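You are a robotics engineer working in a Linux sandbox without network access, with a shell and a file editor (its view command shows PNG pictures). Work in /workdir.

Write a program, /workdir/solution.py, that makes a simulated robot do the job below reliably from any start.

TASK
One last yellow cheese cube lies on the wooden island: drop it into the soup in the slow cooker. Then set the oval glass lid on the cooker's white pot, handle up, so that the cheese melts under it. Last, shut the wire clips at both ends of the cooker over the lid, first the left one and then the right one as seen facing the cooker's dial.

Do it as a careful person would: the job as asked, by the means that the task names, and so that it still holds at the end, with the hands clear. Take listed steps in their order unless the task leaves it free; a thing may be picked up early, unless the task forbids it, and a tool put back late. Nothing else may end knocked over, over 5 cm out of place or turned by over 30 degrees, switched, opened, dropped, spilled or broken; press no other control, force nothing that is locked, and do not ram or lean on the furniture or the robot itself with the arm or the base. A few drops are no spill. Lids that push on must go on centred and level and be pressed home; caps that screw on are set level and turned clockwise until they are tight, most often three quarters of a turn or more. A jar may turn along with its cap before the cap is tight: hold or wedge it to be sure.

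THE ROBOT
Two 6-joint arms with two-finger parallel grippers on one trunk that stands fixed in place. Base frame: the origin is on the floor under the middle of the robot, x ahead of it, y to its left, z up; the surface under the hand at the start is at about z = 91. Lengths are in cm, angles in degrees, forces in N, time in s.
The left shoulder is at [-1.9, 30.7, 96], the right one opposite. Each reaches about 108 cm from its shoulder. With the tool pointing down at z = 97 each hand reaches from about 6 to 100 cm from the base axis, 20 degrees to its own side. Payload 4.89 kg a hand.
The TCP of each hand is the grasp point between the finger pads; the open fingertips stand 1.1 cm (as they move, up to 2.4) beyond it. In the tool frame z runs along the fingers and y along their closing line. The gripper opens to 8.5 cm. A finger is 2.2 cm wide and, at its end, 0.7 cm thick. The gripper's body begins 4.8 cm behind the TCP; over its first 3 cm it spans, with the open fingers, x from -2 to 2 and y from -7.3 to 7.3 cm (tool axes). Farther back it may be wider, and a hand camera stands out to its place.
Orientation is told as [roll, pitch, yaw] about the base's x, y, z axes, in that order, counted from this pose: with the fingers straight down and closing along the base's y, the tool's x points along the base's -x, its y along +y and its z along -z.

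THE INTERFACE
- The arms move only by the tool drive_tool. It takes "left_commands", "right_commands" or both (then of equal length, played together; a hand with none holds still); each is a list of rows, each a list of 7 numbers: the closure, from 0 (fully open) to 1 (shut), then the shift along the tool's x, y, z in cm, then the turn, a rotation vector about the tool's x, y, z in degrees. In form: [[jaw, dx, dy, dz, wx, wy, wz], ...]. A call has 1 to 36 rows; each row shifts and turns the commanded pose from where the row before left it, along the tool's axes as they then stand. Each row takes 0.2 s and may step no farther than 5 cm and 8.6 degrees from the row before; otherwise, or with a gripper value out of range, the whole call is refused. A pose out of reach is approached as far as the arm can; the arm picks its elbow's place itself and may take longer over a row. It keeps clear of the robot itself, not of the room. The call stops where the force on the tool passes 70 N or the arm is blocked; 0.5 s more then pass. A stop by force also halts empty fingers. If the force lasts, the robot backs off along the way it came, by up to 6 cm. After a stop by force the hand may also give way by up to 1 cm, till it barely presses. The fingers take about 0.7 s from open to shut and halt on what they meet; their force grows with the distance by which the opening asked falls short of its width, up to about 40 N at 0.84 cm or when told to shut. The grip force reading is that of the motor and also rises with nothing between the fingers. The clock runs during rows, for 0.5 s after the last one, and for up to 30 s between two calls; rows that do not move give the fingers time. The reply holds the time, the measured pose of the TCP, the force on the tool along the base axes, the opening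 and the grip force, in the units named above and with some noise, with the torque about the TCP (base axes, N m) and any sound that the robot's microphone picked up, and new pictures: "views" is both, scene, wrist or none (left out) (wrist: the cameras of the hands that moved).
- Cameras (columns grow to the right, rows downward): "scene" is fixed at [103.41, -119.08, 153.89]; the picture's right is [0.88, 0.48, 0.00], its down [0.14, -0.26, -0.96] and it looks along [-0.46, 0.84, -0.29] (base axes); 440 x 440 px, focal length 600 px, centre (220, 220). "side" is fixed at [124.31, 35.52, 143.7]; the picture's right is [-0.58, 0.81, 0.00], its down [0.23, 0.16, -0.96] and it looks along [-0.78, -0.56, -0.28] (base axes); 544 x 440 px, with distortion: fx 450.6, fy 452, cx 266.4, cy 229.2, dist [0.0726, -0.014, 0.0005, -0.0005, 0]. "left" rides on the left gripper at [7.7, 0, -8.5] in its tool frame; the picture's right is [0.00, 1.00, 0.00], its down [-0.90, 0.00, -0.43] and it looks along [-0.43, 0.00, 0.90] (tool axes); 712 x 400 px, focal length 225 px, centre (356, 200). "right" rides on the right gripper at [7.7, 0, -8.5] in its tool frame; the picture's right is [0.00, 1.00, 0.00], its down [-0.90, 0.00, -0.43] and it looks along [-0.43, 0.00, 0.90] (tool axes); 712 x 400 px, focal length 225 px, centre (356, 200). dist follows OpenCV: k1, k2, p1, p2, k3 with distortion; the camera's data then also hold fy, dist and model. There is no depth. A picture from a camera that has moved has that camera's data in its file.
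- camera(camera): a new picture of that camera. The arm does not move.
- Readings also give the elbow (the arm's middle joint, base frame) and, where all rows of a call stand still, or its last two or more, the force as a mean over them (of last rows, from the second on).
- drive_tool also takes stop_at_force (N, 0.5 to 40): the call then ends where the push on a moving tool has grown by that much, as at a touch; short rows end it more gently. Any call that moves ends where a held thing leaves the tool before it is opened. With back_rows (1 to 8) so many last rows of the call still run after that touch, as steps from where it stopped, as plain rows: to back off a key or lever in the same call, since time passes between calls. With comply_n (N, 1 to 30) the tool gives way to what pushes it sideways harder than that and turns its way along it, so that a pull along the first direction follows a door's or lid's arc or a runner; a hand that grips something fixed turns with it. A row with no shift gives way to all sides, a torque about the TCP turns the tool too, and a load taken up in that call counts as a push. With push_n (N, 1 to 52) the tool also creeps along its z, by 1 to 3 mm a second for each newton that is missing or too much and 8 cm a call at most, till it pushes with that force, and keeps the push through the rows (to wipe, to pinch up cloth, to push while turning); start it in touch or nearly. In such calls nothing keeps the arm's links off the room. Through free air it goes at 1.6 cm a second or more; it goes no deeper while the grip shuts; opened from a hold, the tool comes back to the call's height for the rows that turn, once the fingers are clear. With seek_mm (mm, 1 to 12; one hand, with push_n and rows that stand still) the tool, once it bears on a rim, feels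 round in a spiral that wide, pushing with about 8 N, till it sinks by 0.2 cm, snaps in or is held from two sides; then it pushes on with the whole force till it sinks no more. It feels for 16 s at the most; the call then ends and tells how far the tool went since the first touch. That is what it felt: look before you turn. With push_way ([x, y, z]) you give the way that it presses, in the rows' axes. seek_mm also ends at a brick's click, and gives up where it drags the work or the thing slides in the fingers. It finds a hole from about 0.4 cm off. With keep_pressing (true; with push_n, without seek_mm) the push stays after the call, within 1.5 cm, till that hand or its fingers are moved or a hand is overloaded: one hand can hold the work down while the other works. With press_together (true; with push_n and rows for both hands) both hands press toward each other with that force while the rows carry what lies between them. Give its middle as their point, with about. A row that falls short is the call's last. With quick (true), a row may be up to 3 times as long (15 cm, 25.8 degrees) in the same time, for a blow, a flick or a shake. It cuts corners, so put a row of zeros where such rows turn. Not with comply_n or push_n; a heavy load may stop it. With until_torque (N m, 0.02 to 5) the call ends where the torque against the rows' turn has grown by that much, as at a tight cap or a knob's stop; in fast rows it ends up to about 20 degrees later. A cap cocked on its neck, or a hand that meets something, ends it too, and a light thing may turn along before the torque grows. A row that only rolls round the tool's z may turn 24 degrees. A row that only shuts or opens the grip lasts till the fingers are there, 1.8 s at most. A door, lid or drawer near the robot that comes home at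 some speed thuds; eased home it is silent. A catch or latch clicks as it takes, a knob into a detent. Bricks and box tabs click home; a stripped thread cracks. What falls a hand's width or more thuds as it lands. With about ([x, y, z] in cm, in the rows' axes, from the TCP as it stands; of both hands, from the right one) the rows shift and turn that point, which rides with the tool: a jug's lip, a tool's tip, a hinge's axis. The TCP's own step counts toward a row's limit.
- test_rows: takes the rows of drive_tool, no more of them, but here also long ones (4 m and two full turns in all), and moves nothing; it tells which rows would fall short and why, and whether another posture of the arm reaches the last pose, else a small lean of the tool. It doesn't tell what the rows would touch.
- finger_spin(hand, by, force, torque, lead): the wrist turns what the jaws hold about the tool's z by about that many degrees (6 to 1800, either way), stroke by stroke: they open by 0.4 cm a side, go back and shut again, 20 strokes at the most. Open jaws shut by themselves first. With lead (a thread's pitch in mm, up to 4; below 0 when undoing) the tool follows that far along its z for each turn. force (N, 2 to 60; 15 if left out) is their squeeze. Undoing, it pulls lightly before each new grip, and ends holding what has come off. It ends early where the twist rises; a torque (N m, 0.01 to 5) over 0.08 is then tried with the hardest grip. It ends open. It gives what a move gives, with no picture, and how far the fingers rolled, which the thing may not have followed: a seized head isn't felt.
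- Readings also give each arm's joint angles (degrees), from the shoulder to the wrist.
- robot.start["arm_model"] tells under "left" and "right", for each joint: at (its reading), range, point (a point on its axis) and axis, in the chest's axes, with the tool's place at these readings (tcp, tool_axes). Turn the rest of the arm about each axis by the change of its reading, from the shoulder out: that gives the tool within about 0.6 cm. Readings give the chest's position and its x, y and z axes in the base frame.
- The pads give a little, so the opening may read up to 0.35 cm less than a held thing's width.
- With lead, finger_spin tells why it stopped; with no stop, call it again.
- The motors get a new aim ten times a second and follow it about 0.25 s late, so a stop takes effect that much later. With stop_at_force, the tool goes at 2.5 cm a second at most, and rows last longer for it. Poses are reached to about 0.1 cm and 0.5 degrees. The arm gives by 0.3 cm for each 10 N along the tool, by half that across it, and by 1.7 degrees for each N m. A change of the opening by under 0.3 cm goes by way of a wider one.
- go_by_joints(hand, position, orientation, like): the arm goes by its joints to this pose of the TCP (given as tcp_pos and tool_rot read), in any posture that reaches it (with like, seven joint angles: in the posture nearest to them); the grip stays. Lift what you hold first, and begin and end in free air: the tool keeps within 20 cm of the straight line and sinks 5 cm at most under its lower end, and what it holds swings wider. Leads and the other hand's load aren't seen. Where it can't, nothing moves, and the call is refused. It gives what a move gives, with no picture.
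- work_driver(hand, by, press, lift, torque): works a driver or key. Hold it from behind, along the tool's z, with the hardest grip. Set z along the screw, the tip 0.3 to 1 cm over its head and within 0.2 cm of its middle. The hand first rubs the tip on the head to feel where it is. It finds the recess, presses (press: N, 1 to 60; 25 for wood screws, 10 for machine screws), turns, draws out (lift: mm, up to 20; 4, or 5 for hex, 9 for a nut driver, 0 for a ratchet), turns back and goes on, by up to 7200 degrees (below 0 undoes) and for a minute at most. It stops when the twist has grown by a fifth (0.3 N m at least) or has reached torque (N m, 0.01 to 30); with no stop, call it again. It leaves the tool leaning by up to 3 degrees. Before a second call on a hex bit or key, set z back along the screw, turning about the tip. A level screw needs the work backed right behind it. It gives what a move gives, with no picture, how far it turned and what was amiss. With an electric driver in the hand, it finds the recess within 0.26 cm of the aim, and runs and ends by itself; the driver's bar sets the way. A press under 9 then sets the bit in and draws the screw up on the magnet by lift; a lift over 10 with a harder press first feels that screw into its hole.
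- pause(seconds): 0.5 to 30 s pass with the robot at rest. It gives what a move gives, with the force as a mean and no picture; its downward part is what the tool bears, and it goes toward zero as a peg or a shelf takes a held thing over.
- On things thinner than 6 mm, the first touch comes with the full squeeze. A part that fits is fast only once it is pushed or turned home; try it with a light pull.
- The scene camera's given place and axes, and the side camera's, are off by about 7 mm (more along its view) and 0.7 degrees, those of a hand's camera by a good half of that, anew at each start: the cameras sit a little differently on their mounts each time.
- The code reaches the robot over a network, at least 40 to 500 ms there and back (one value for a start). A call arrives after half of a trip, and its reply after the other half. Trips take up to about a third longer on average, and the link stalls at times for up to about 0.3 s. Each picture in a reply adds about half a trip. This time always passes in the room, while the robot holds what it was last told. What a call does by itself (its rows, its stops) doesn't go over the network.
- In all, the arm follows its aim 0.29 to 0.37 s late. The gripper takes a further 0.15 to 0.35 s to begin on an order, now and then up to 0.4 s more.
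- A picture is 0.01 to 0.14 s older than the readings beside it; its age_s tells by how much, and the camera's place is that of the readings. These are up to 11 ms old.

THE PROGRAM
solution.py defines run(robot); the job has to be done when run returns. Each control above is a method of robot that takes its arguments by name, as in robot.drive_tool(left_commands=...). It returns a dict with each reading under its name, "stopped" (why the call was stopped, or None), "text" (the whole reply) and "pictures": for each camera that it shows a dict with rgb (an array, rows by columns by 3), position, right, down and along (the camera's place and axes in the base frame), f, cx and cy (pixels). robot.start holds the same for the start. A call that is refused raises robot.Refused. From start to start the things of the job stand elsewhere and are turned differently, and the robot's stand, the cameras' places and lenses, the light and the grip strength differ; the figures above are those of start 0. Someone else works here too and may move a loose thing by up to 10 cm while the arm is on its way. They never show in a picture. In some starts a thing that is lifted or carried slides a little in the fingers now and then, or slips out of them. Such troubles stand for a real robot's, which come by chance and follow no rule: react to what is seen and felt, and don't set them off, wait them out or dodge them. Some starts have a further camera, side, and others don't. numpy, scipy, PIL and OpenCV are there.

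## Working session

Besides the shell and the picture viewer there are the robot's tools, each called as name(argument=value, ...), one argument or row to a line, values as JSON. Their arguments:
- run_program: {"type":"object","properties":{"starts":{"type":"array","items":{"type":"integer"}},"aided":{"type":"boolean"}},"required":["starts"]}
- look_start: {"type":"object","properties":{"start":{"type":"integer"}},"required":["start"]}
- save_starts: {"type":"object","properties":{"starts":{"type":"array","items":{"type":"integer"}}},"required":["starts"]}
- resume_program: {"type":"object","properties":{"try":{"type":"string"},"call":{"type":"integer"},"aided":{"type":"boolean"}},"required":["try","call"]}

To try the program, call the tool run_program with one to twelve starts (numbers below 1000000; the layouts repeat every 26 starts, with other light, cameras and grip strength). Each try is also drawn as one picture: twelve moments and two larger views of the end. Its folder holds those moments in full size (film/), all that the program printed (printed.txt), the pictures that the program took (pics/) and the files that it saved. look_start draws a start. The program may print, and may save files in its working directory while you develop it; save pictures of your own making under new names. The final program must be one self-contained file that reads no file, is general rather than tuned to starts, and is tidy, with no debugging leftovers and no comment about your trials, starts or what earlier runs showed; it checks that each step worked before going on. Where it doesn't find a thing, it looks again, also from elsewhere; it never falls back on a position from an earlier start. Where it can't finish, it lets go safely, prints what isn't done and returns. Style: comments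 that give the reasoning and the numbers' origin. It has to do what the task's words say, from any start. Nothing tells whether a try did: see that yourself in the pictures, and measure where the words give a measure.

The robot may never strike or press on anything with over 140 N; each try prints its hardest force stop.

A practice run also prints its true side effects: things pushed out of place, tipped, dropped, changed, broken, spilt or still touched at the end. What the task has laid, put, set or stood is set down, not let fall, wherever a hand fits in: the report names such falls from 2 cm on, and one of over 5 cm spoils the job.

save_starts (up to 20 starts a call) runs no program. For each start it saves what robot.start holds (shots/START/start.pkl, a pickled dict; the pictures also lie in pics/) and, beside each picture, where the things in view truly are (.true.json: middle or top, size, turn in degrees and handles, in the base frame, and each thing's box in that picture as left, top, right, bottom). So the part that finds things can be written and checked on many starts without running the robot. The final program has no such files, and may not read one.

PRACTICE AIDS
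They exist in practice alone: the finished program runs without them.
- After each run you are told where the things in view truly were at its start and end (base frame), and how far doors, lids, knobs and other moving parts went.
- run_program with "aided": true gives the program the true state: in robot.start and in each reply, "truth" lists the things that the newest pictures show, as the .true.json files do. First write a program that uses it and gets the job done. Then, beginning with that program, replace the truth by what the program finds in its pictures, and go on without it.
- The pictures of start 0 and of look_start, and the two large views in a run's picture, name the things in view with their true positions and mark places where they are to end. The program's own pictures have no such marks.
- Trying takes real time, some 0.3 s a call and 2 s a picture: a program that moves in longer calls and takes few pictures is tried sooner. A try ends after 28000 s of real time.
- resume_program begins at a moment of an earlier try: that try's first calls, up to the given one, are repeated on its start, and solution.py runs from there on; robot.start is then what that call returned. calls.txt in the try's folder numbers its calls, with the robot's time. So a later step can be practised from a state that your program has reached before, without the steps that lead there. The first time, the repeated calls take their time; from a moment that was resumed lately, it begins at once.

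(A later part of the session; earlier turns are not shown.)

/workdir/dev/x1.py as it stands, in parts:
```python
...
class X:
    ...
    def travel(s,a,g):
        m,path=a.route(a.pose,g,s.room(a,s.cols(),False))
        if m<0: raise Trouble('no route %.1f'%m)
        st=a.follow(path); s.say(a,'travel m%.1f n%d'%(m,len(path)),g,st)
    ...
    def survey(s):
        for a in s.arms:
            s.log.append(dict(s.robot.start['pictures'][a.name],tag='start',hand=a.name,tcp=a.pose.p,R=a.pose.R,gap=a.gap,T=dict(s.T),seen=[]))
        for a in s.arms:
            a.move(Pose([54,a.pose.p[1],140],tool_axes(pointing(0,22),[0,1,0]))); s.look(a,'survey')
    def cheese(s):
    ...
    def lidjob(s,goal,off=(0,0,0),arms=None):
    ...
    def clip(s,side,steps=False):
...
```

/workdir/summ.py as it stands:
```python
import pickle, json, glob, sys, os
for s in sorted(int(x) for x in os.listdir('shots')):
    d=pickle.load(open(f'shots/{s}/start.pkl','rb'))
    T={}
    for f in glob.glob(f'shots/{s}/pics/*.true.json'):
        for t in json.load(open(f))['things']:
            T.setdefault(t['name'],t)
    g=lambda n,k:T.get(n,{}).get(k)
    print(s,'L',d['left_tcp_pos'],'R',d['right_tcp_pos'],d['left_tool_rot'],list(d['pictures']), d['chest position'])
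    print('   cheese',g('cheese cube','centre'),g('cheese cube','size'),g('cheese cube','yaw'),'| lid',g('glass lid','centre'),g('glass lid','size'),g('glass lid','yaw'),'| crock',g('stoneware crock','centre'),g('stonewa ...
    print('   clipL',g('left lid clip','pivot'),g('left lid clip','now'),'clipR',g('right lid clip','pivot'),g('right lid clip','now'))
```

```bash
cd /workdir && cat src/d_plan.py dev/x1.py dev/r1.py dev/rect.py dev/show.py dev/showlog.py
```

```text
# ------------------------------------------------------------------ planning
def best_of(options):
    """The option with the best (margin, cost): 2 cm to spare are plenty."""
    safe = [option for option in options if option[0] >= 0]
    return max(safe, key=lambda option: min(option[0], 2.0) - option[1], default=None)


def cube_grasps(cube):
    """(cost, tool pose) for pinching the cube by two opposite faces."""
    for quarter, tilt in itertools.product(range(4), (0, -12, 12, -24, 24)):
        azimuth = cube.yaw + 90 * quarter
        axes = tool_axes(pointing(azimuth, tilt), heading(azimuth + 90))
        # The pads' lowest corner stays 0.3 cm over what the cube lies on.
        low = FINGER_TIP * np.cos(np.radians(tilt)) + PAD_WIDTH / 2 * np.sin(np.radians(abs(tilt)))
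        tcp = cube.p - axes[:, 2] * (FINGER_TIP - 0.9)
        tcp[2] = cube.p[2] - CUBE_HEIGHT / 2 + 0.3 + low
        yield abs(tilt) / 20, Pose(tcp, axes)


def drop_poses(arm, spot):
    """(cost, tool pose) for letting the cube go just under the pot's rim."""
    azimuth = np.degrees(np.arctan2(*(spot - arm.base)[1::-1]))
    for tilt, rise, roll in itertools.product(range(0, 61, 10), (0, 1, 2, 3),
                                              (0, -25, 25, -155, 155)):
        # The closing line stays nearly level, or the cube might lie on a pad.
        axes = tool_axes(pointing(azimuth, tilt), heading(azimuth + 90)) @ turn(UP, roll)
        yield (tilt / 60 + rise / 2 + abs(roll) / 200,
               Pose(spot + UP * rise, axes).backed(FINGER_TIP - 0.7))


BAR_OPENING = 3.2        # leaves 0.85 cm on either side of the bar


def bar_grasps():
    """(cost, tool pose in the lid's frame) for pinching the handle's bar.

    The bar is round, so the fingers may come from any side.  Leaning them
    away from the robot is what lets the arm reach a far cooker.
    """
    half = BAR_OPENING / 2
    corners = np.array([[x * wide, y * (half + thick), z] for x in (-1, 1) for y in (-1, 1)
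                        for wide, thick, z in ((1.1, 0.65, FINGER_TIP), (0.6, 1.25, 1.75))])
    leans = [(90, 0)] + list(itertools.product(range(45, 136, 15), range(10, 58, 5)))
    for (azimuth, tilt), way in itertools.product(leans, (1, -1)):
        along = pointing(azimuth, tilt)
        axes = tool_axes(along, way * np.cross(along, [1, 0, 0]))
        # As deep between the pads as leaves the fingers 0.7 cm over the glass.
        excess = (corners @ -axes[2]).max() - (BAR_OVER_GLASS - 0.7)
        shallow = max(0.0, excess / -along[2])
        if shallow < 1.3:
            yield (tilt / 30 + abs(along[0]) * 1.5,
                   Pose(UP * BAR_HEIGHT, axes).backed(shallow))


CARRY, HOVER = 6.0, 2.4  # the lid's foot over the seat: past the open clips (4.5), over the rim


def lid_ways(lid, goal):
    """(cost, poses) for the lid's level ways from where it is to just over a goal."""
    over = goal.shifted(UP * HOVER)
    if np.linalg.norm((lid.p - goal.p)[:2]) > 10:
        # High enough first, then turning on the way in from the dial's side.
        start = Pose.level(*lid.p[:2], max(lid.p[2], goal.p[2] + CARRY), lid.yaw)
        end = Pose(goal.out([0, -12, CARRY - 1]), goal.R)
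    else:
        # On the spot.  Turned, it has to pass over clips or over utensils.
        rise = HOVER + 1 if abs(wrap(goal.yaw - lid.yaw)) < 15 else CARRY + 1
        start = Pose.level(*lid.p[:2], max(lid.p[2], goal.p[2] + rise), lid.yaw)
        end = goal.shifted(UP * rise)
    shortest = wrap(goal.yaw - lid.yaw)
    for twist in (0, -360 * np.sign(shortest)):
        yield (abs(shortest + twist) / 200,
               line(lid, start, 3) + line(start, end, 3, twist) + line(end, over, 3))


def clip_frame(pot, side):
    """Origin on the hinge, x outwards, y away from the dial, z up."""
    outward = np.sign(HINGE[side][0])
    return Pose(pot.out(HINGE[side]), pot.R * [outward, 1, 1])


def clip_stroke(pot, side, tilt, inward, flip):
    """Tool poses that lift a clip from below and lay it against its stop.

    The shut fingers serve as a rod, nearly along the hinge.  Pushing square
    to the lever from underneath can't jam, as a push from outside would at
    the open angle.  The rod crosses the thumb plate's near edge at the TCP.
    """
    frame = clip_frame(pot, side)
    along = frame.R @ pointing(90 + inward, tilt)
    outward = frame.R @ heading(inward)
    axes = tool_axes(along, np.cross(along, flip * outward))

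    def rod(angle):
        # From the plate's end, 1.3 cm clear of the cooker's handle, to its middle.
        radius = np.interp(angle, (0, 60), (4.7, 3.9))
        behind = CLIP_BACK + np.interp(angle, (45, 90), (1.35, PAD_WIDTH / 2))
        c, s = np.cos(np.radians(angle)), np.sin(np.radians(angle))
        return Pose(frame.out([radius * c + behind * s, -1.55, radius * s - behind * c]), axes)

    return [rod(angle) for angle in np.arange(0, CLIP_SHUT + 1, 7.5)]


import pickle
class X:
    def __init__(s,robot):
        s.robot=robot; s.state=dict(robot.start); s.arms=[Arm(robot,h,s.state) for h in('left','right')]; s.T={}; s.n=0; s.note(robot.start); s.log=[]
    def note(s,r):
        for t in r.get('truth') or []: s.T[t['name']]=t
    def th(s,n,z=None):
        t=s.T[n]; return Pose.level(*t['centre'][:2],t['centre'][2] if z is None else z,t['yaw'])
    @property
    def pot(s): return s.th('stoneware crock',111.8)
    @property
    def lid(s): return s.th('glass lid',s.T['glass lid']['foot_top_z'][0])
    @property
    def cube(s): return s.th('cheese cube')
    def look(s,a,tag):
        r=s.robot.camera(camera=a.name); s.state.update(r); s.note(r)
        s.log.append(dict(r['pictures'][a.name],tag=tag,hand=a.name,tcp=a.pose.p,R=a.pose.R,gap=a.gap,T=dict(s.T),seen=[t['name'] for t in r['truth']]))
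        pickle.dump(s.log,open('log.pkl','wb'))
    def room(s,a,cols,parked=True):
        o=s.arms[a is s.arms[0]]; _,_,c,r=o.posture([o.parking if parked else o.pose]); return Room(cols,s.pot.p[0]-52,(c[0],r))
    def cols(s): return cooker_columns(s.pot)+lid_columns(s.lid)
    def travel(s,a,g):
        m,path=a.route(a.pose,g,s.room(a,s.cols(),False))
        if m<0: raise Trouble('no route %.1f'%m)
        st=a.follow(path); s.say(a,'travel m%.1f n%d'%(m,len(path)),g,st)
    def say(s,a,tag,g=None,st=None):
        ex=[e for e in s.state['text'].split('\n') if not e.startswith(('left_','right_','chest','clock','left joints','right joints'))]
        print('%5.1f'%s.state['clock'],a.name[0],tag,'' if g is None else f'err {(a.pose.p-g.p).round(2)} {angle_between(a.pose.R,g.R):.1f}','F',a.force,'M',a.moment,'gap',a.gap,' | '.join(e[:12]+'..'+e[25:60] if e.startswith('stopped') else e[:80] for e in ex))
    def use(s,a):
        o=s.arms[a is s.arms[0]]
        if np.linalg.norm(o.pose.p-o.parking.p)>3: s.travel(o,o.parking)
    def survey(s):
        for a in s.arms:
            s.log.append(dict(s.robot.start['pictures'][a.name],tag='start',hand=a.name,tcp=a.pose.p,R=a.pose.R,gap=a.gap,T=dict(s.T),seen=[]))
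        for a in s.arms:
            a.move(Pose([54,a.pose.p[1],140],tool_axes(pointing(0,22),[0,1,0]))); s.look(a,'survey')
    def cheese(s):
        o=[]
        for a in s.arms:
            R=s.room(a,s.cols())
            d=best_of((a.margin([p,p.shifted(UP*4).backed(6)],R),c,p) for c,p in drop_poses(a,s.pot.out([-3.5,3,-.6])))
            if d: o+=[(min(d[0],a.margin([g,g.backed(12)],R)),c+d[1],a,g,d[2]) for c,g in cube_grasps(s.cube)]
        _,_,a,g,d=best_of(o); s.use(a); a.grip(4.5)
        for k in range(5):
            if k:
                a.grip(4.5); a.move(a.pose.backed(8)); s.look(a,'cubeagain')
                g=best_of((a.margin([g,g.backed(12)],s.room(a,s.cols())),c+angle_between(a.pose.R,g.R)/200,g) for c,g in cube_grasps(s.cube))[2]
            c0=s.cube; moved=False
            for dd in (12,4,0):
                if dd==12: s.travel(a,g.backed(12))
                else: a.move(g.backed(dd),2 if dd else 1,stop_at_force=6)
                s.look(a,f'cube{dd}')
                if np.linalg.norm(c0.p-s.cube.p)>.3: print('CUBE MOVED',dd,c0.p,s.cube.p,c0.yaw,s.cube.yaw); moved=True; break
            if moved: continue
            a.grip(1.15); s.say(a,'grip')
            st=a.move(g.backed(12)); a.rest(); s.say(a,'up'); s.look(a,'cubeheld')
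            if a.gap<1.4: print('CUBE SLIP'); continue
            break
        s.travel(a,d.shifted(UP*4).backed(6)); s.look(a,'overpot'); a.move(d,2); s.say(a,'drop',d); s.look(a,'low'); a.grip(4); s.say(a,'open')
        a.move(d.shifted(UP*4).backed(6)); s.look(a,'dropped'); print('cube',s.cube.p)
    def plan_lid(s,goal,arms):
        o=[]; lid=s.lid
        for a in arms:
            R=s.room(a,cooker_columns(s.pot))
            ways=list(lid_ways(lid,goal))
            for c,g in bar_grasps():
                if a.margin([goal.shifted(UP*HOVER)@g],R)<0: continue
                for tw,w in ways:
                    o.append((a.margin([(lid@g).backed(14),lid@g]+[p@g for p in w]+[goal@g,(goal@g).backed(8)],R),c+tw,a,g,w))
        return best_of(o)
    def lidjob(s,goal,off=(0,0,0),arms=None):
        b=s.plan_lid(goal,arms or s.arms)
        if b is None:
            print('TWO STAGE'); s.lidjob(s.lid@Pose.level(0,0,0,179.9)); b=s.plan_lid(goal,s.arms)
        m,_,a,g,w=b; print('lid plan',m,a.name,g.tilt,g.p); s.use(a)
        for k in range(5):
            a.grip(BAR_OPENING)
            if k: a.move(a.pose.backed(8)); s.look(a,'lidagain'); m,_,a,g,w=s.plan_lid(goal,[a])
            l0=s.lid; moved=False
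            for d in (14,5,0):
                if d==14: s.travel(a,(l0@g).backed(14))
                else: a.move((l0@g).backed(d),2 if d else 1,stop_at_force=6)
                s.look(a,f'lid{d}open')
                if np.linalg.norm(l0.p-s.lid.p)>.3: print('LID MOVED',d,l0.p,s.lid.p,l0.yaw,s.lid.yaw); moved=True; break
            if moved: continue
            a.settle(l0@g); a.grip(0); a.rest(); s.say(a,'grip'); s.look(a,'lid0')
            a.follow([p@g for p in w[:3]]); a.rest(); s.say(a,'lift'); s.look(a,'lifted'); print(lidstr(s))
            if a.gap<1: print('SLIP'); continue
            a.follow([p@g for p in w[3:]]); a.rest(); s.say(a,'over',w[-1]@g); s.look(a,'over'); print(lidstr(s))
            if a.gap<1: raise Trouble('late slip')
            break
        for o in (off if isinstance(off,list) else [off]):
            tgt=goal@Pose.level(o[0],o[1],0,o[2]); a.move(tgt.shifted(UP*HOVER)@g); a.settle(tgt.shifted(UP*HOVER)@g); a.rest(); F0,M0=a.force,a.moment
            st=a.move(tgt.shifted(-UP*.6)@g,.25,stop_at_force=5); s.say(a,f'set {o}',tgt@g); a.rest(); print('   dF',(a.force-F0).round(1),'dM',(a.moment-M0).round(2),'z',round(a.pose.p[2]-(tgt@g).p[2],2)); s.look(a,'set'); print('   ',lidstr(s))
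        a.grip(BAR_OPENING); s.say(a,'open'); s.look(a,'released'); a.move(a.pose.backed(5),2); a.move(a.pose.backed(9)); s.look(a,'lidon'); print(lidstr(s))
    def clip(s,side,steps=False):
        o=[]; pot=s.pot
        for a in s.arms:
            R=s.room(a,cooker_columns(pot,False)+lid_columns(pot))
            for tilt,inw,flip in itertools.product((55,65,75),(0,10,20),(1,-1)):
                k=clip_stroke(pot,side,tilt,inw,flip)
                o.append((a.margin([k[0].backed(8)]+k,R),abs(tilt-65)/20+inw/15+(flip<0)+.5*(a.name!=side),a,k))
        m,_,a,k=best_of(o); s.use(a); a.grip(0); out=clip_frame(pot,side).R[:,0]
        s.travel(a,k[0].backed(9).shifted(out*1)); s.look(a,'clipopen'+side)
        a.move(k[0],2); s.say(a,'under',k[0])
        if steps:
            for p in k[1:]:
                a.move(p); s.look(a,'clipstep'); s.say(a,'step %s'%s.T[side+' lid clip']['now'])
        else: a.follow(k[1:-1]); s.say(a,'arc',k[-2])
        a.move(k[-1].shifted(-out*.8),.25,stop_at_force=8); s.say(a,'push',k[-1])
        a.move(a.pose.shifted(out*2.5)); a.move(a.pose.backed(7).shifted(UP*3)); s.look(a,'clipshut'+side); print(side,s.T[side+' lid clip']['now'],lidstr(s))

def lidstr(s):
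    t=s.T['glass lid']; return f"lid-pot {s.pot.into(t['centre']).round(2)} yaw {t['yaw']} tilt {t['tilt']} foot {t['foot_top_z']} pot {s.pot.p[:2]}"
def run(robot):
    x=X(robot); x.survey(); x.cheese(); x.lidjob(x.pot,[(0,.8,0),(.8,0,0),(0,-.5,0),(-.5,0,0),(0,.3,0),(0,0,6),(0,0,0)]); x.clip('left',True); x.clip('right')
    for a in x.arms: x.travel(a,a.parking)
import sys; sys.path.insert(0,'dev')
from base import *
from show import mont
def ld(f): return pickle.load(open(f,'rb'))
def proj(P,X):
    X=np.asarray(X,float)-P['position']; z=X@P['along']
    return np.stack([P['cx']-.5+P['f']*(X@P['right'])/z,P['cy']-.5+P['f']*(X@P['down'])/z],-1)
def rect(P,o,a,b,ra,rb,s=40,grid=1,gain=1):
    A,B=np.meshgrid(np.arange(ra[0],ra[1],1/s),np.arange(rb[1],rb[0],-1/s))
    uv=proj(P,np.array(o)+A[...,None]*a+B[...,None]*b).astype(np.float32)
    I=cv2.remap(P['rgb'],uv[...,0],uv[...,1],cv2.INTER_CUBIC)
    I=np.clip(I*float(gain),0,255).astype(np.uint8)
    if grid:
      for x in range(int(np.ceil(ra[0])),int(ra[1])+1):
        for y in range(int(np.ceil(rb[0])),int(rb[1])+1):
            if x%grid==0 and y%grid==0: cv2.circle(I,(int((x-ra[0])*s),int((rb[1]-y)*s)),2 if x and y else 3,(255,0,0) if x%5 or y%5 else (0,255,0),-1)
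        if x%grid==0: cv2.putText(I,str(x),(int((x-ra[0])*s)-6,12),0,.4,(255,255,0),1)
      for y in range(int(np.ceil(rb[0])),int(rb[1])+1):
        if y%grid==0: cv2.putText(I,str(y),(0,int((rb[1]-y)*s)+4),0,.4,(255,255,0),1)
    return I
def save(I,n='a'): cv2.imwrite(f'v/{n}.png',I[...,::-1])
import sys,pickle,cv2,numpy as np
def mont(ims,n):
    h=max(i.shape[0] for i in ims); w=max(i.shape[1] for i in ims)
    rows=(len(ims)+n-1)//n
    M=np.zeros((rows*h,n*w,3),np.uint8)
    for k,i in enumerate(ims):
        M[(k//n)*h:(k//n)*h+i.shape[0],(k%n)*w:(k%n)*w+i.shape[1]]=i
    return M
if __name__=='__main__':
    ims=[]
    for f in sys.argv[3:]:
        i=pickle.load(open(f,'rb'))['rgb'].copy() if f.endswith('pkl') else cv2.imread(f)[...,::-1].copy()
        cv2.putText(i,f.split('/')[-1][:-4],(5,18),0,.6,(255,0,0),2); ims.append(i)
    M=mont(ims,int(sys.argv[1])); z=float(sys.argv[2])
    cv2.imwrite('v/a.png',cv2.resize(M,None,fx=z,fy=z,interpolation=cv2.INTER_CUBIC if z>1 else cv2.INTER_AREA)[...,::-1])
import sys,pickle,cv2,numpy as np
from show import mont
L=pickle.load(open(sys.argv[1]+'/log.pkl','rb')); print([(i,p['tag']) for i,p in enumerate(L)])
ims=[]
for k in sys.argv[4:]:
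    p=L[int(k)]; i=p['rgb'].copy(); cv2.putText(i,f"{k} {p['tag']} {p['hand']}",(5,20),0,.7,(255,0,0),2); ims.append(i)
z=float(sys.argv[3])
if ims: cv2.imwrite('v/a.png',cv2.resize(mont(ims,int(sys.argv[2])),None,fx=z,fy=z,interpolation=cv2.INTER_CUBIC if z>1 else cv2.INTER_AREA)[...,::-1])
```

```bash
cd /workdir && cat > dev/r1.py <<'EOF'
def run(robot):
    x=X(robot); x.survey(); x.cheese(); x.lidjob(x.pot); x.clip('left'); x.clip('right')
    for a in x.arms: x.travel(a,a.parking)
EOF
cat src/a_head.py src/b_arm.py src/d_plan.py dev/x1.py dev/r1.py > solution.py; cat dev/base.py | head -30; python3 summ.py
```

```text
import numpy as np, cv2, pickle
from scipy.spatial.transform import Rotation as Rot
R0=np.diag([-1.,1.,-1.])
UP=np.array([0,0,1.])
def unit(v): v=np.asarray(v,float); return v/np.linalg.norm(v)
def rot(axis,deg): return Rot.from_rotvec(unit(axis)*np.radians(deg)).as_matrix()
def rpy2R(r): return Rot.from_euler('xyz',r,degrees=True).as_matrix()@R0
def R2rpy(R): return Rot.from_matrix(R@R0).as_euler('xyz',degrees=True)
def heading(a): return np.array([np.cos(np.radians(a)),np.sin(np.radians(a)),0])
def frame(z,y):
    z=unit(z); x=unit(np.cross(y,z)); return np.column_stack([x,np.cross(z,x),z])
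class Kin:
    def __init__(s,start,hand):
        m=start['arm_model'][hand]; c=np.array(start['chest position']); 
        k=[0,1,3,4,5,6]
        s.at=np.array(m['at'])[k]; s.rng=np.array(m['range'])[k]; s.pt=np.array(m['point'])[k]+c; s.ax=np.array([unit(a) for a in np.array(m['axis'])[k]])
        s.tcp=np.array(m['tcp'])+c; s.R=Rot.from_matrix(np.array(m['tool_axes']).T).as_matrix()
    def fk(s,q):
        R=np.eye(3); t=np.zeros(3); P=[];A=[]
        for i in range(6):
            P.append(R@s.pt[i]+t); A.append(R@s.ax[i])
            r=cv2.Rodrigues(s.ax[i]*np.radians(q[i]-s.at[i]))[0]
            t=t+R@(s.pt[i]-r@s.pt[i]); R=R@r
        return R@s.tcp+t,R@s.R,np.array(P),np.array(A)
    def ik(s,p,R,q,n=30):
        q=np.array(q,float)
        for _ in range(n):
            p0,Rc,P,A=s.fk(q)
            e=np.r_[p-p0,30*cv2.Rodrigues(R@Rc.T)[0].ravel()]
            if np.linalg.norm(e)<.02: return q,0.
0 L [38.65, 3.08, 131.66] R [38.35, -28.19, 131.67] [0.0, 0.0, 0.0] ['scene', 'right', 'left', 'side'] [0.01, -0.01, 96.0]
   cheese [22.8, -21.9, 91.8] [1.9, 1.8, 1.6] -34.0 | lid [28.4, 1.9, 94.8] [30.7, 24.7, 7.5] 103.0 | crock [70.0, -15.0, 105.5] [35.6, 28.1, 14.3] -104.0
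   clipL [74.0, 3.3, 110.3] 16.0 clipR [64.5, -33.0, 110.3] 16.0
1 L [37.75, 9.04, 131.71] R [33.03, -20.33, 136.09] [0.0, 0.0, 0.0] ['scene', 'right', 'left', 'side'] [-0.0, 0.01, 96.0]
   cheese [47.6, -19.8, 91.8] [1.9, 1.8, 1.6] -67.0 | lid [32.0, 7.0, 94.8] [30.7, 24.7, 7.5] -90.0 | crock [70.0, -10.0, 105.5] [35.6, 28.1, 14.3] -104.0
   clipL [74.0, 8.3, 110.3] 16.0 clipR [64.5, -28.0, 110.3] 16.0
2 L [36.57, 12.96, 136.94] R [32.32, -21.47, 137.67] [0.0, 0.0, 0.0] ['scene', 'right', 'left', 'side'] [0.01, 0.01, 96.02]
   cheese [45.6, -13.0, 91.8] [1.9, 1.8, 1.6] -106.0 | lid [31.3, 3.0, 94.8] [30.7, 24.7, 7.5] 0.0 | crock [70.0, -10.0, 105.5] [35.6, 28.1, 14.3] -104.0
   clipL [74.0, 8.3, 110.3] 16.0 clipR [64.5, -28.0, 110.3] 16.0
3 L [38.32, 6.1, 131.7] R [38.34, -28.2, 131.7] [0.0, 0.0, 0.0] ['scene', 'right', 'left', 'side'] [0.0, 0.01, 96.0]
   cheese [27.0, -31.1, 91.8] [1.9, 1.8, 1.6] -43.0 | lid [33.1, 0.2, 94.8] [30.7, 24.7, 7.5] -84.0 | crock [70.0, -15.0, 105.5] [35.6, 28.1, 14.3] -104.0
   clipL [74.0, 3.3, 110.3] 16.0 clipR [64.5, -33.0, 110.3] 16.0
4 L [37.76, 9.0, 131.7] R [32.51, -21.21, 136.42] [0.0, 0.0, 0.0] ['scene', 'right', 'left', 'side'] [-0.01, -0.01, 96.01]
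   cheese [27.4, -20.8, 91.8] [1.9, 1.8, 1.6] 120.0 | lid [32.0, 7.0, 94.8] [30.7, 24.7, 7.5] -90.0 | crock [70.0, -10.0, 105.5] [35.6, 28.1, 14.3] -104.0
   clipL [74.0, 8.3, 110.3] 16.0 clipR [64.5, -28.0, 110.3] 16.0
5 L [36.98, 11.75, 136.06] R [35.01, -16.73, 137.33] [0.0, 0.0, 0.0] ['scene', 'right', 'left', 'side'] [0.01, -0.01, 96.01]
   cheese [45.3, -19.5, 91.8] [1.9, 1.8, 1.6] -166.0 | lid [33.5, 5.7, 94.8] [30.7, 24.7, 7.5] 85.0 | crock [70.0, -10.0, 105.5] [35.6, 28.1, 14.3] -104.0
   clipL [74.0, 8.3, 110.3] 16.0 clipR [64.5, -28.0, 110.3] 16.0
6 L [37.29, 10.64, 137.34] R [35.68, -15.24, 131.68] [0.0, 0.0, 0.0] ['scene', 'right', 'left', 'side'] [-0.01, 0.0, 96.0]
   cheese [71.3, -13.8, 91.8] [1.9, 1.8, 1.6] -101.0 | lid [57.0, 12.0, 94.8] [30.7, 24.7, 7.5] -90.0 | crock [95.0, -5.0, 105.5] [35.6, 28.1, 14.3] -104.0
   clipL [99.0, 13.3, 110.3] 16.0 clipR [89.5, -23.0, 110.3] 16.0
7 L [34.99, 16.82, 136.58] R [33.83, -18.95, 131.69] [0.0, 0.0, 0.0] ['scene', 'right', 'left', 'side'] [0.01, -0.01, 96.0]
   cheese [36.0, -19.2, 91.8] [1.9, 1.8, 1.6] -87.0 | lid [37.9, 7.8, 94.8] [30.7, 24.7, 7.5] -85.0 | crock [80.0, 0.0, 105.5] [35.6, 28.1, 14.3] -104.0
   clipL [84.0, 18.3, 110.3] 16.0 clipR [74.5, -18.0, 110.3] 16.0
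8 L [36.11, 14.19, 131.71] R [34.36, -18.06, 131.68] [0.0, 0.0, 0.0] ['scene', 'right', 'left', 'side'] [-0.01, 0.0, 96.0]
   cheese [70.8, -29.0, 91.8] [1.9, 1.8, 1.6] -151.0 | lid [53.1, 1.6, 94.8] [30.7, 24.7, 7.5] 76.0 | crock [95.0, -5.0, 105.5] [35.6, 28.1, 14.3] -104.0
   clipL [99.0, 13.3, 110.3] 16.0 clipR [89.5, -23.0, 110.3] 16.0
9 L [36.27, 13.77, 131.71] R [34.25, -18.24, 136.57] [0.0, 0.0, 0.0] ['scene', 'right', 'left', 'side'] [0.01, -0.01, 95.99]
   cheese [45.5, -17.3, 91.8] [1.9, 1.8, 1.6] -170.0 | lid [40.7, 12.3, 94.8] [30.7, 24.7, 7.5] -84.0 | crock [80.0, 0.0, 105.5] [35.6, 28.1, 14.3] -104.0
   clipL [84.0, 18.3, 110.3] 16.0 clipR [74.5, -18.0, 110.3] 16.0
10 L [38.69, -2.6, 131.67] R [32.87, -34.2, 131.68] [0.0, 0.0, 0.0] ['scene', 'right', 'left', 'side'] [-0.0, -0.01, 96.0]
   cheese [43.9, -39.0, 91.8] [1.9, 1.8, 1.6] -96.0 | lid [47.0, -18.0, 94.8] [30.7, 24.7, 7.5] -90.0 | crock [85.0, -35.0, 105.5] [35.6, 28.1, 14.3] -104.0
   clipL [89.0, -16.7, 110.3] 16.0 clipR [79.5, -53.0, 110.3] 16.0
11 L [38.46, 5.24, 131.71] R [33.12, -33.88, 133.83] [0.0, -0.1, -0.1] ['scene', 'right', 'left', 'side'] [0.0, -0.0, 96.02]
   cheese [51.7, -54.1, 91.8] [1.9, 1.8, 1.6] -113.0 | lid [48.2, -11.5, 94.8] [30.7, 24.7, 7.5] -83.0 | crock [90.0, -30.0, 105.5] [35.6, 28.1, 14.3] -104.0
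   clipL [94.0, -11.7, 110.3] 16.0 clipR [84.5, -48.0, 110.3] 16.0
12 L [38.79, 1.66, 131.7] R [34.56, -32.49, 131.68] [0.0, 0.0, 0.0] ['scene', 'right', 'left', 'side'] [0.01, 0.0, 95.99]
   cheese [48.7, -36.5, 91.8] [1.9, 1.8, 1.6] -85.0 | lid [39.4, -14.0, 94.8] [30.7, 24.7, 7.5] 94.0 | crock [80.0, -30.0, 105.5] [35.6, 28.1, 14.3] -104.0
   clipL [84.0, -11.7, 110.3] 16.0 clipR [74.5, -48.0, 110.3] 16.0
13 L [38.79, 1.32, 131.69] R [36.93, -29.79, 131.66] [0.0, 0.0, 0.0] ['scene', 'right', 'left', 'side'] [-0.0, -0.0, 96.0]
   cheese [45.9, -41.7, 91.8] [1.9, 1.8, 1.6] -14.0 | lid [47.9, -19.8, 94.8] [30.7, 24.7, 7.5] 0.0 | crock [90.0, -30.0, 105.5] [35.6, 28.1, 14.3] -104.0
   clipL [94.0, -11.7, 110.3] 16.0 clipR [84.5, -48.0, 110.3] 16.0
14 L [37.16, 11.17, 131.71] R [34.63, -17.47, 136.75] [-0.2, 0.0, 0.0] ['scene', 'right', 'left', 'side'] [0.0, 0.02, 96.0]
   cheese [28.3, -19.7, 91.8] [1.9, 1.8, 1.6] -105.0 | lid [32.1, 2.8, 94.8] [30.7, 24.7, 7.5] 94.0 | crock [70.0, -10.0, 105.5] [35.6, 28.1, 14.3] -104.0
   clipL [74.0, 8.3, 110.3] 16.0 clipR [64.5, -28.0, 110.3] 16.0
15 L [35.18, 16.35, 131.7] R [36.12, -14.07, 131.7] [0.0, 0.0, 0.0] ['scene', 'right', 'left', 'side'] [-0.02, -0.01, 96.0]
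   cheese [51.8, -7.8, 91.8] [1.9, 1.8, 1.6] 80.0 | lid [41.1, 16.4, 94.8] [30.7, 24.7, 7.5] 74.0 | crock [80.0, 0.0, 105.5] [35.6, 28.1, 14.3] -104.0
   clipL [84.0, 18.3, 110.3] 16.0 clipR [74.5, -18.0, 110.3] 16.0
16 L [37.47, 10.12, 131.7] R [37.14, -29.47, 136.88] [0.0, 0.0, 0.0] ['scene', 'right', 'left', 'side'] [-0.01, 0.01, 96.0]
   cheese [41.5, -30.6, 91.8] [1.9, 1.8, 1.6] -161.0 | lid [31.0, 0.1, 94.8] [30.7, 24.7, 7.5] 93.0 | crock [70.0, -10.0, 105.5] [35.6, 28.1, 14.3] -104.0
   clipL [74.0, 8.3, 110.3] 16.0 clipR [64.5, -28.0, 110.3] 16.0
17 L [37.9, 8.28, 131.68] R [38.35, -27.9, 131.67] [0.0, 0.0, 0.0] ['scene', 'right', 'left', 'side'] [0.0, 0.01, 96.0]
   cheese [38.3, -24.0, 91.8] [1.9, 1.8, 1.6] 41.0 | lid [35.7, 5.4, 94.8] [30.7, 24.7, 7.5] -90.0 | crock [80.0, -10.0, 105.5] [35.6, 28.1, 14.3] -104.0
   clipL [84.0, 8.3, 110.3] 16.0 clipR [74.5, -28.0, 110.3] 16.0
18 L [37.09, 11.41, 131.68] R [33.95, -18.8, 131.68] [0.0, 0.0, 0.0] ['scene', 'right', 'left', 'side'] [0.0, -0.02, 96.01]
   cheese [43.8, -10.7, 91.8] [1.9, 1.8, 1.6] -7.0 | lid [27.6, -0.6, 94.8] [30.7, 24.7, 7.5] -93.0 | crock [70.0, -10.0, 105.5] [35.6, 28.1, 14.3] -104.0
   clipL [74.0, 8.3, 110.3] 16.0 clipR [64.5, -28.0, 110.3] 16.0
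19 L [36.73, 12.61, 137.21] R [33.81, -19.09, 135.77] [0.0, -0.1, 0.0] ['scene', 'right', 'left', 'side'] [0.01, -0.01, 96.01]
   cheese [44.6, -18.2, 91.8] [1.9, 1.8, 1.6] -152.0 | lid [28.4, 7.6, 94.8] [30.7, 24.7, 7.5] 97.0 | crock [70.0, -10.0, 105.5] [35.6, 28.1, 14.3] -104.0
   clipL [74.0, 8.3, 110.3] 16.0 clipR [64.5, -28.0, 110.3] 16.0
20 L [38.37, 5.93, 131.71] R [37.64, -28.84, 136.96] [0.0, 0.0, 0.0] ['scene', 'right', 'left', 'side'] [0.02, 0.01, 95.99]
   cheese [47.0, -34.7, 91.8] [1.9, 1.8, 1.6] -101.0 | lid [29.5, 1.0, 94.8] [30.7, 24.7, 7.5] 93.0 | crock [70.0, -10.0, 105.5] [35.6, 28.1, 14.3] -104.0
   clipL [74.0, 8.3, 110.3] 16.0 clipR [64.5, -28.0, 110.3] 16.0
21 L [37.17, 11.1, 131.72] R [34.76, -17.26, 135.71] [-0.2, 0.0, 0.0] ['scene', 'right', 'left', 'side'] [0.0, 0.0, 96.01]
   cheese [43.5, -24.3, 91.8] [1.9, 1.8, 1.6] -152.0 | lid [32.1, 2.5, 94.8] [30.7, 24.7, 7.5] 92.0 | crock [75.0, -10.0, 105.5] [35.6, 28.1, 14.3] -104.0
   clipL [79.0, 8.3, 110.3] 16.0 clipR [69.5, -28.0, 110.3] 16.0
22 L [35.86, 14.8, 131.69] R [35.41, -15.85, 131.68] [0.0, 0.0, 0.0] ['scene', 'right', 'left', 'side'] [-0.0, -0.01, 96.01]
   cheese [76.2, -28.9, 91.8] [1.9, 1.8, 1.6] -76.0 | lid [49.7, 17.6, 94.8] [30.7, 24.7, 7.5] -7.0 | crock [90.0, 0.0, 105.5] [35.6, 28.1, 14.3] -104.0
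   clipL [94.0, 18.3, 110.3] 16.0 clipR [84.5, -18.0, 110.3] 16.0
23 L [37.74, 9.11, 131.7] R [33.26, -19.98, 136.78] [0.0, 0.0, 0.0] ['scene', 'right', 'left', 'side'] [0.01, 0.01, 95.99]
   cheese [57.4, -26.0, 91.8] [1.9, 1.8, 1.6] -179.0 | lid [51.6, -1.2, 94.8] [30.7, 24.7, 7.5] -93.0 | crock [90.0, -20.0, 105.5] [35.6, 28.1, 14.3] -104.0
   clipL [94.0, -1.7, 110.3] 16.0 clipR [84.5, -38.0, 110.3] 16.0
24 L [38.8, 0.27, 136.4] R [38.54, -40.68, 131.69] [0.0, 0.0, 0.0] ['scene', 'right', 'left', 'side'] [0.0, 0.01, 96.0]
   cheese [36.2, -54.4, 91.8] [1.9, 1.8, 1.6] 27.0 | lid [42.0, -13.0, 94.8] [30.7, 24.7, 7.5] -90.0 | crock [80.0, -30.0, 105.5] [35.6, 28.1, 14.3] -104.0
   clipL [84.0, -11.7, 110.3] 16.0 clipR [74.5, -48.0, 110.3] 16.0
25 L [36.8, 12.32, 136.45] R [33.85, -18.95, 131.69] [0.0, 0.0, 0.0] ['scene', 'right', 'left', 'side'] [0.01, -0.02, 96.01]
   cheese [35.9, -25.6, 91.8] [1.9, 1.8, 1.6] 74.0 | lid [31.7, 3.9, 94.8] [30.7, 24.7, 7.5] -86.0 | crock [70.0, -10.0, 105.5] [35.6, 28.1, 14.3] -104.0
   clipL [74.0, 8.3, 110.3] 16.0 clipR [64.5, -28.0, 110.3] 16.0
```

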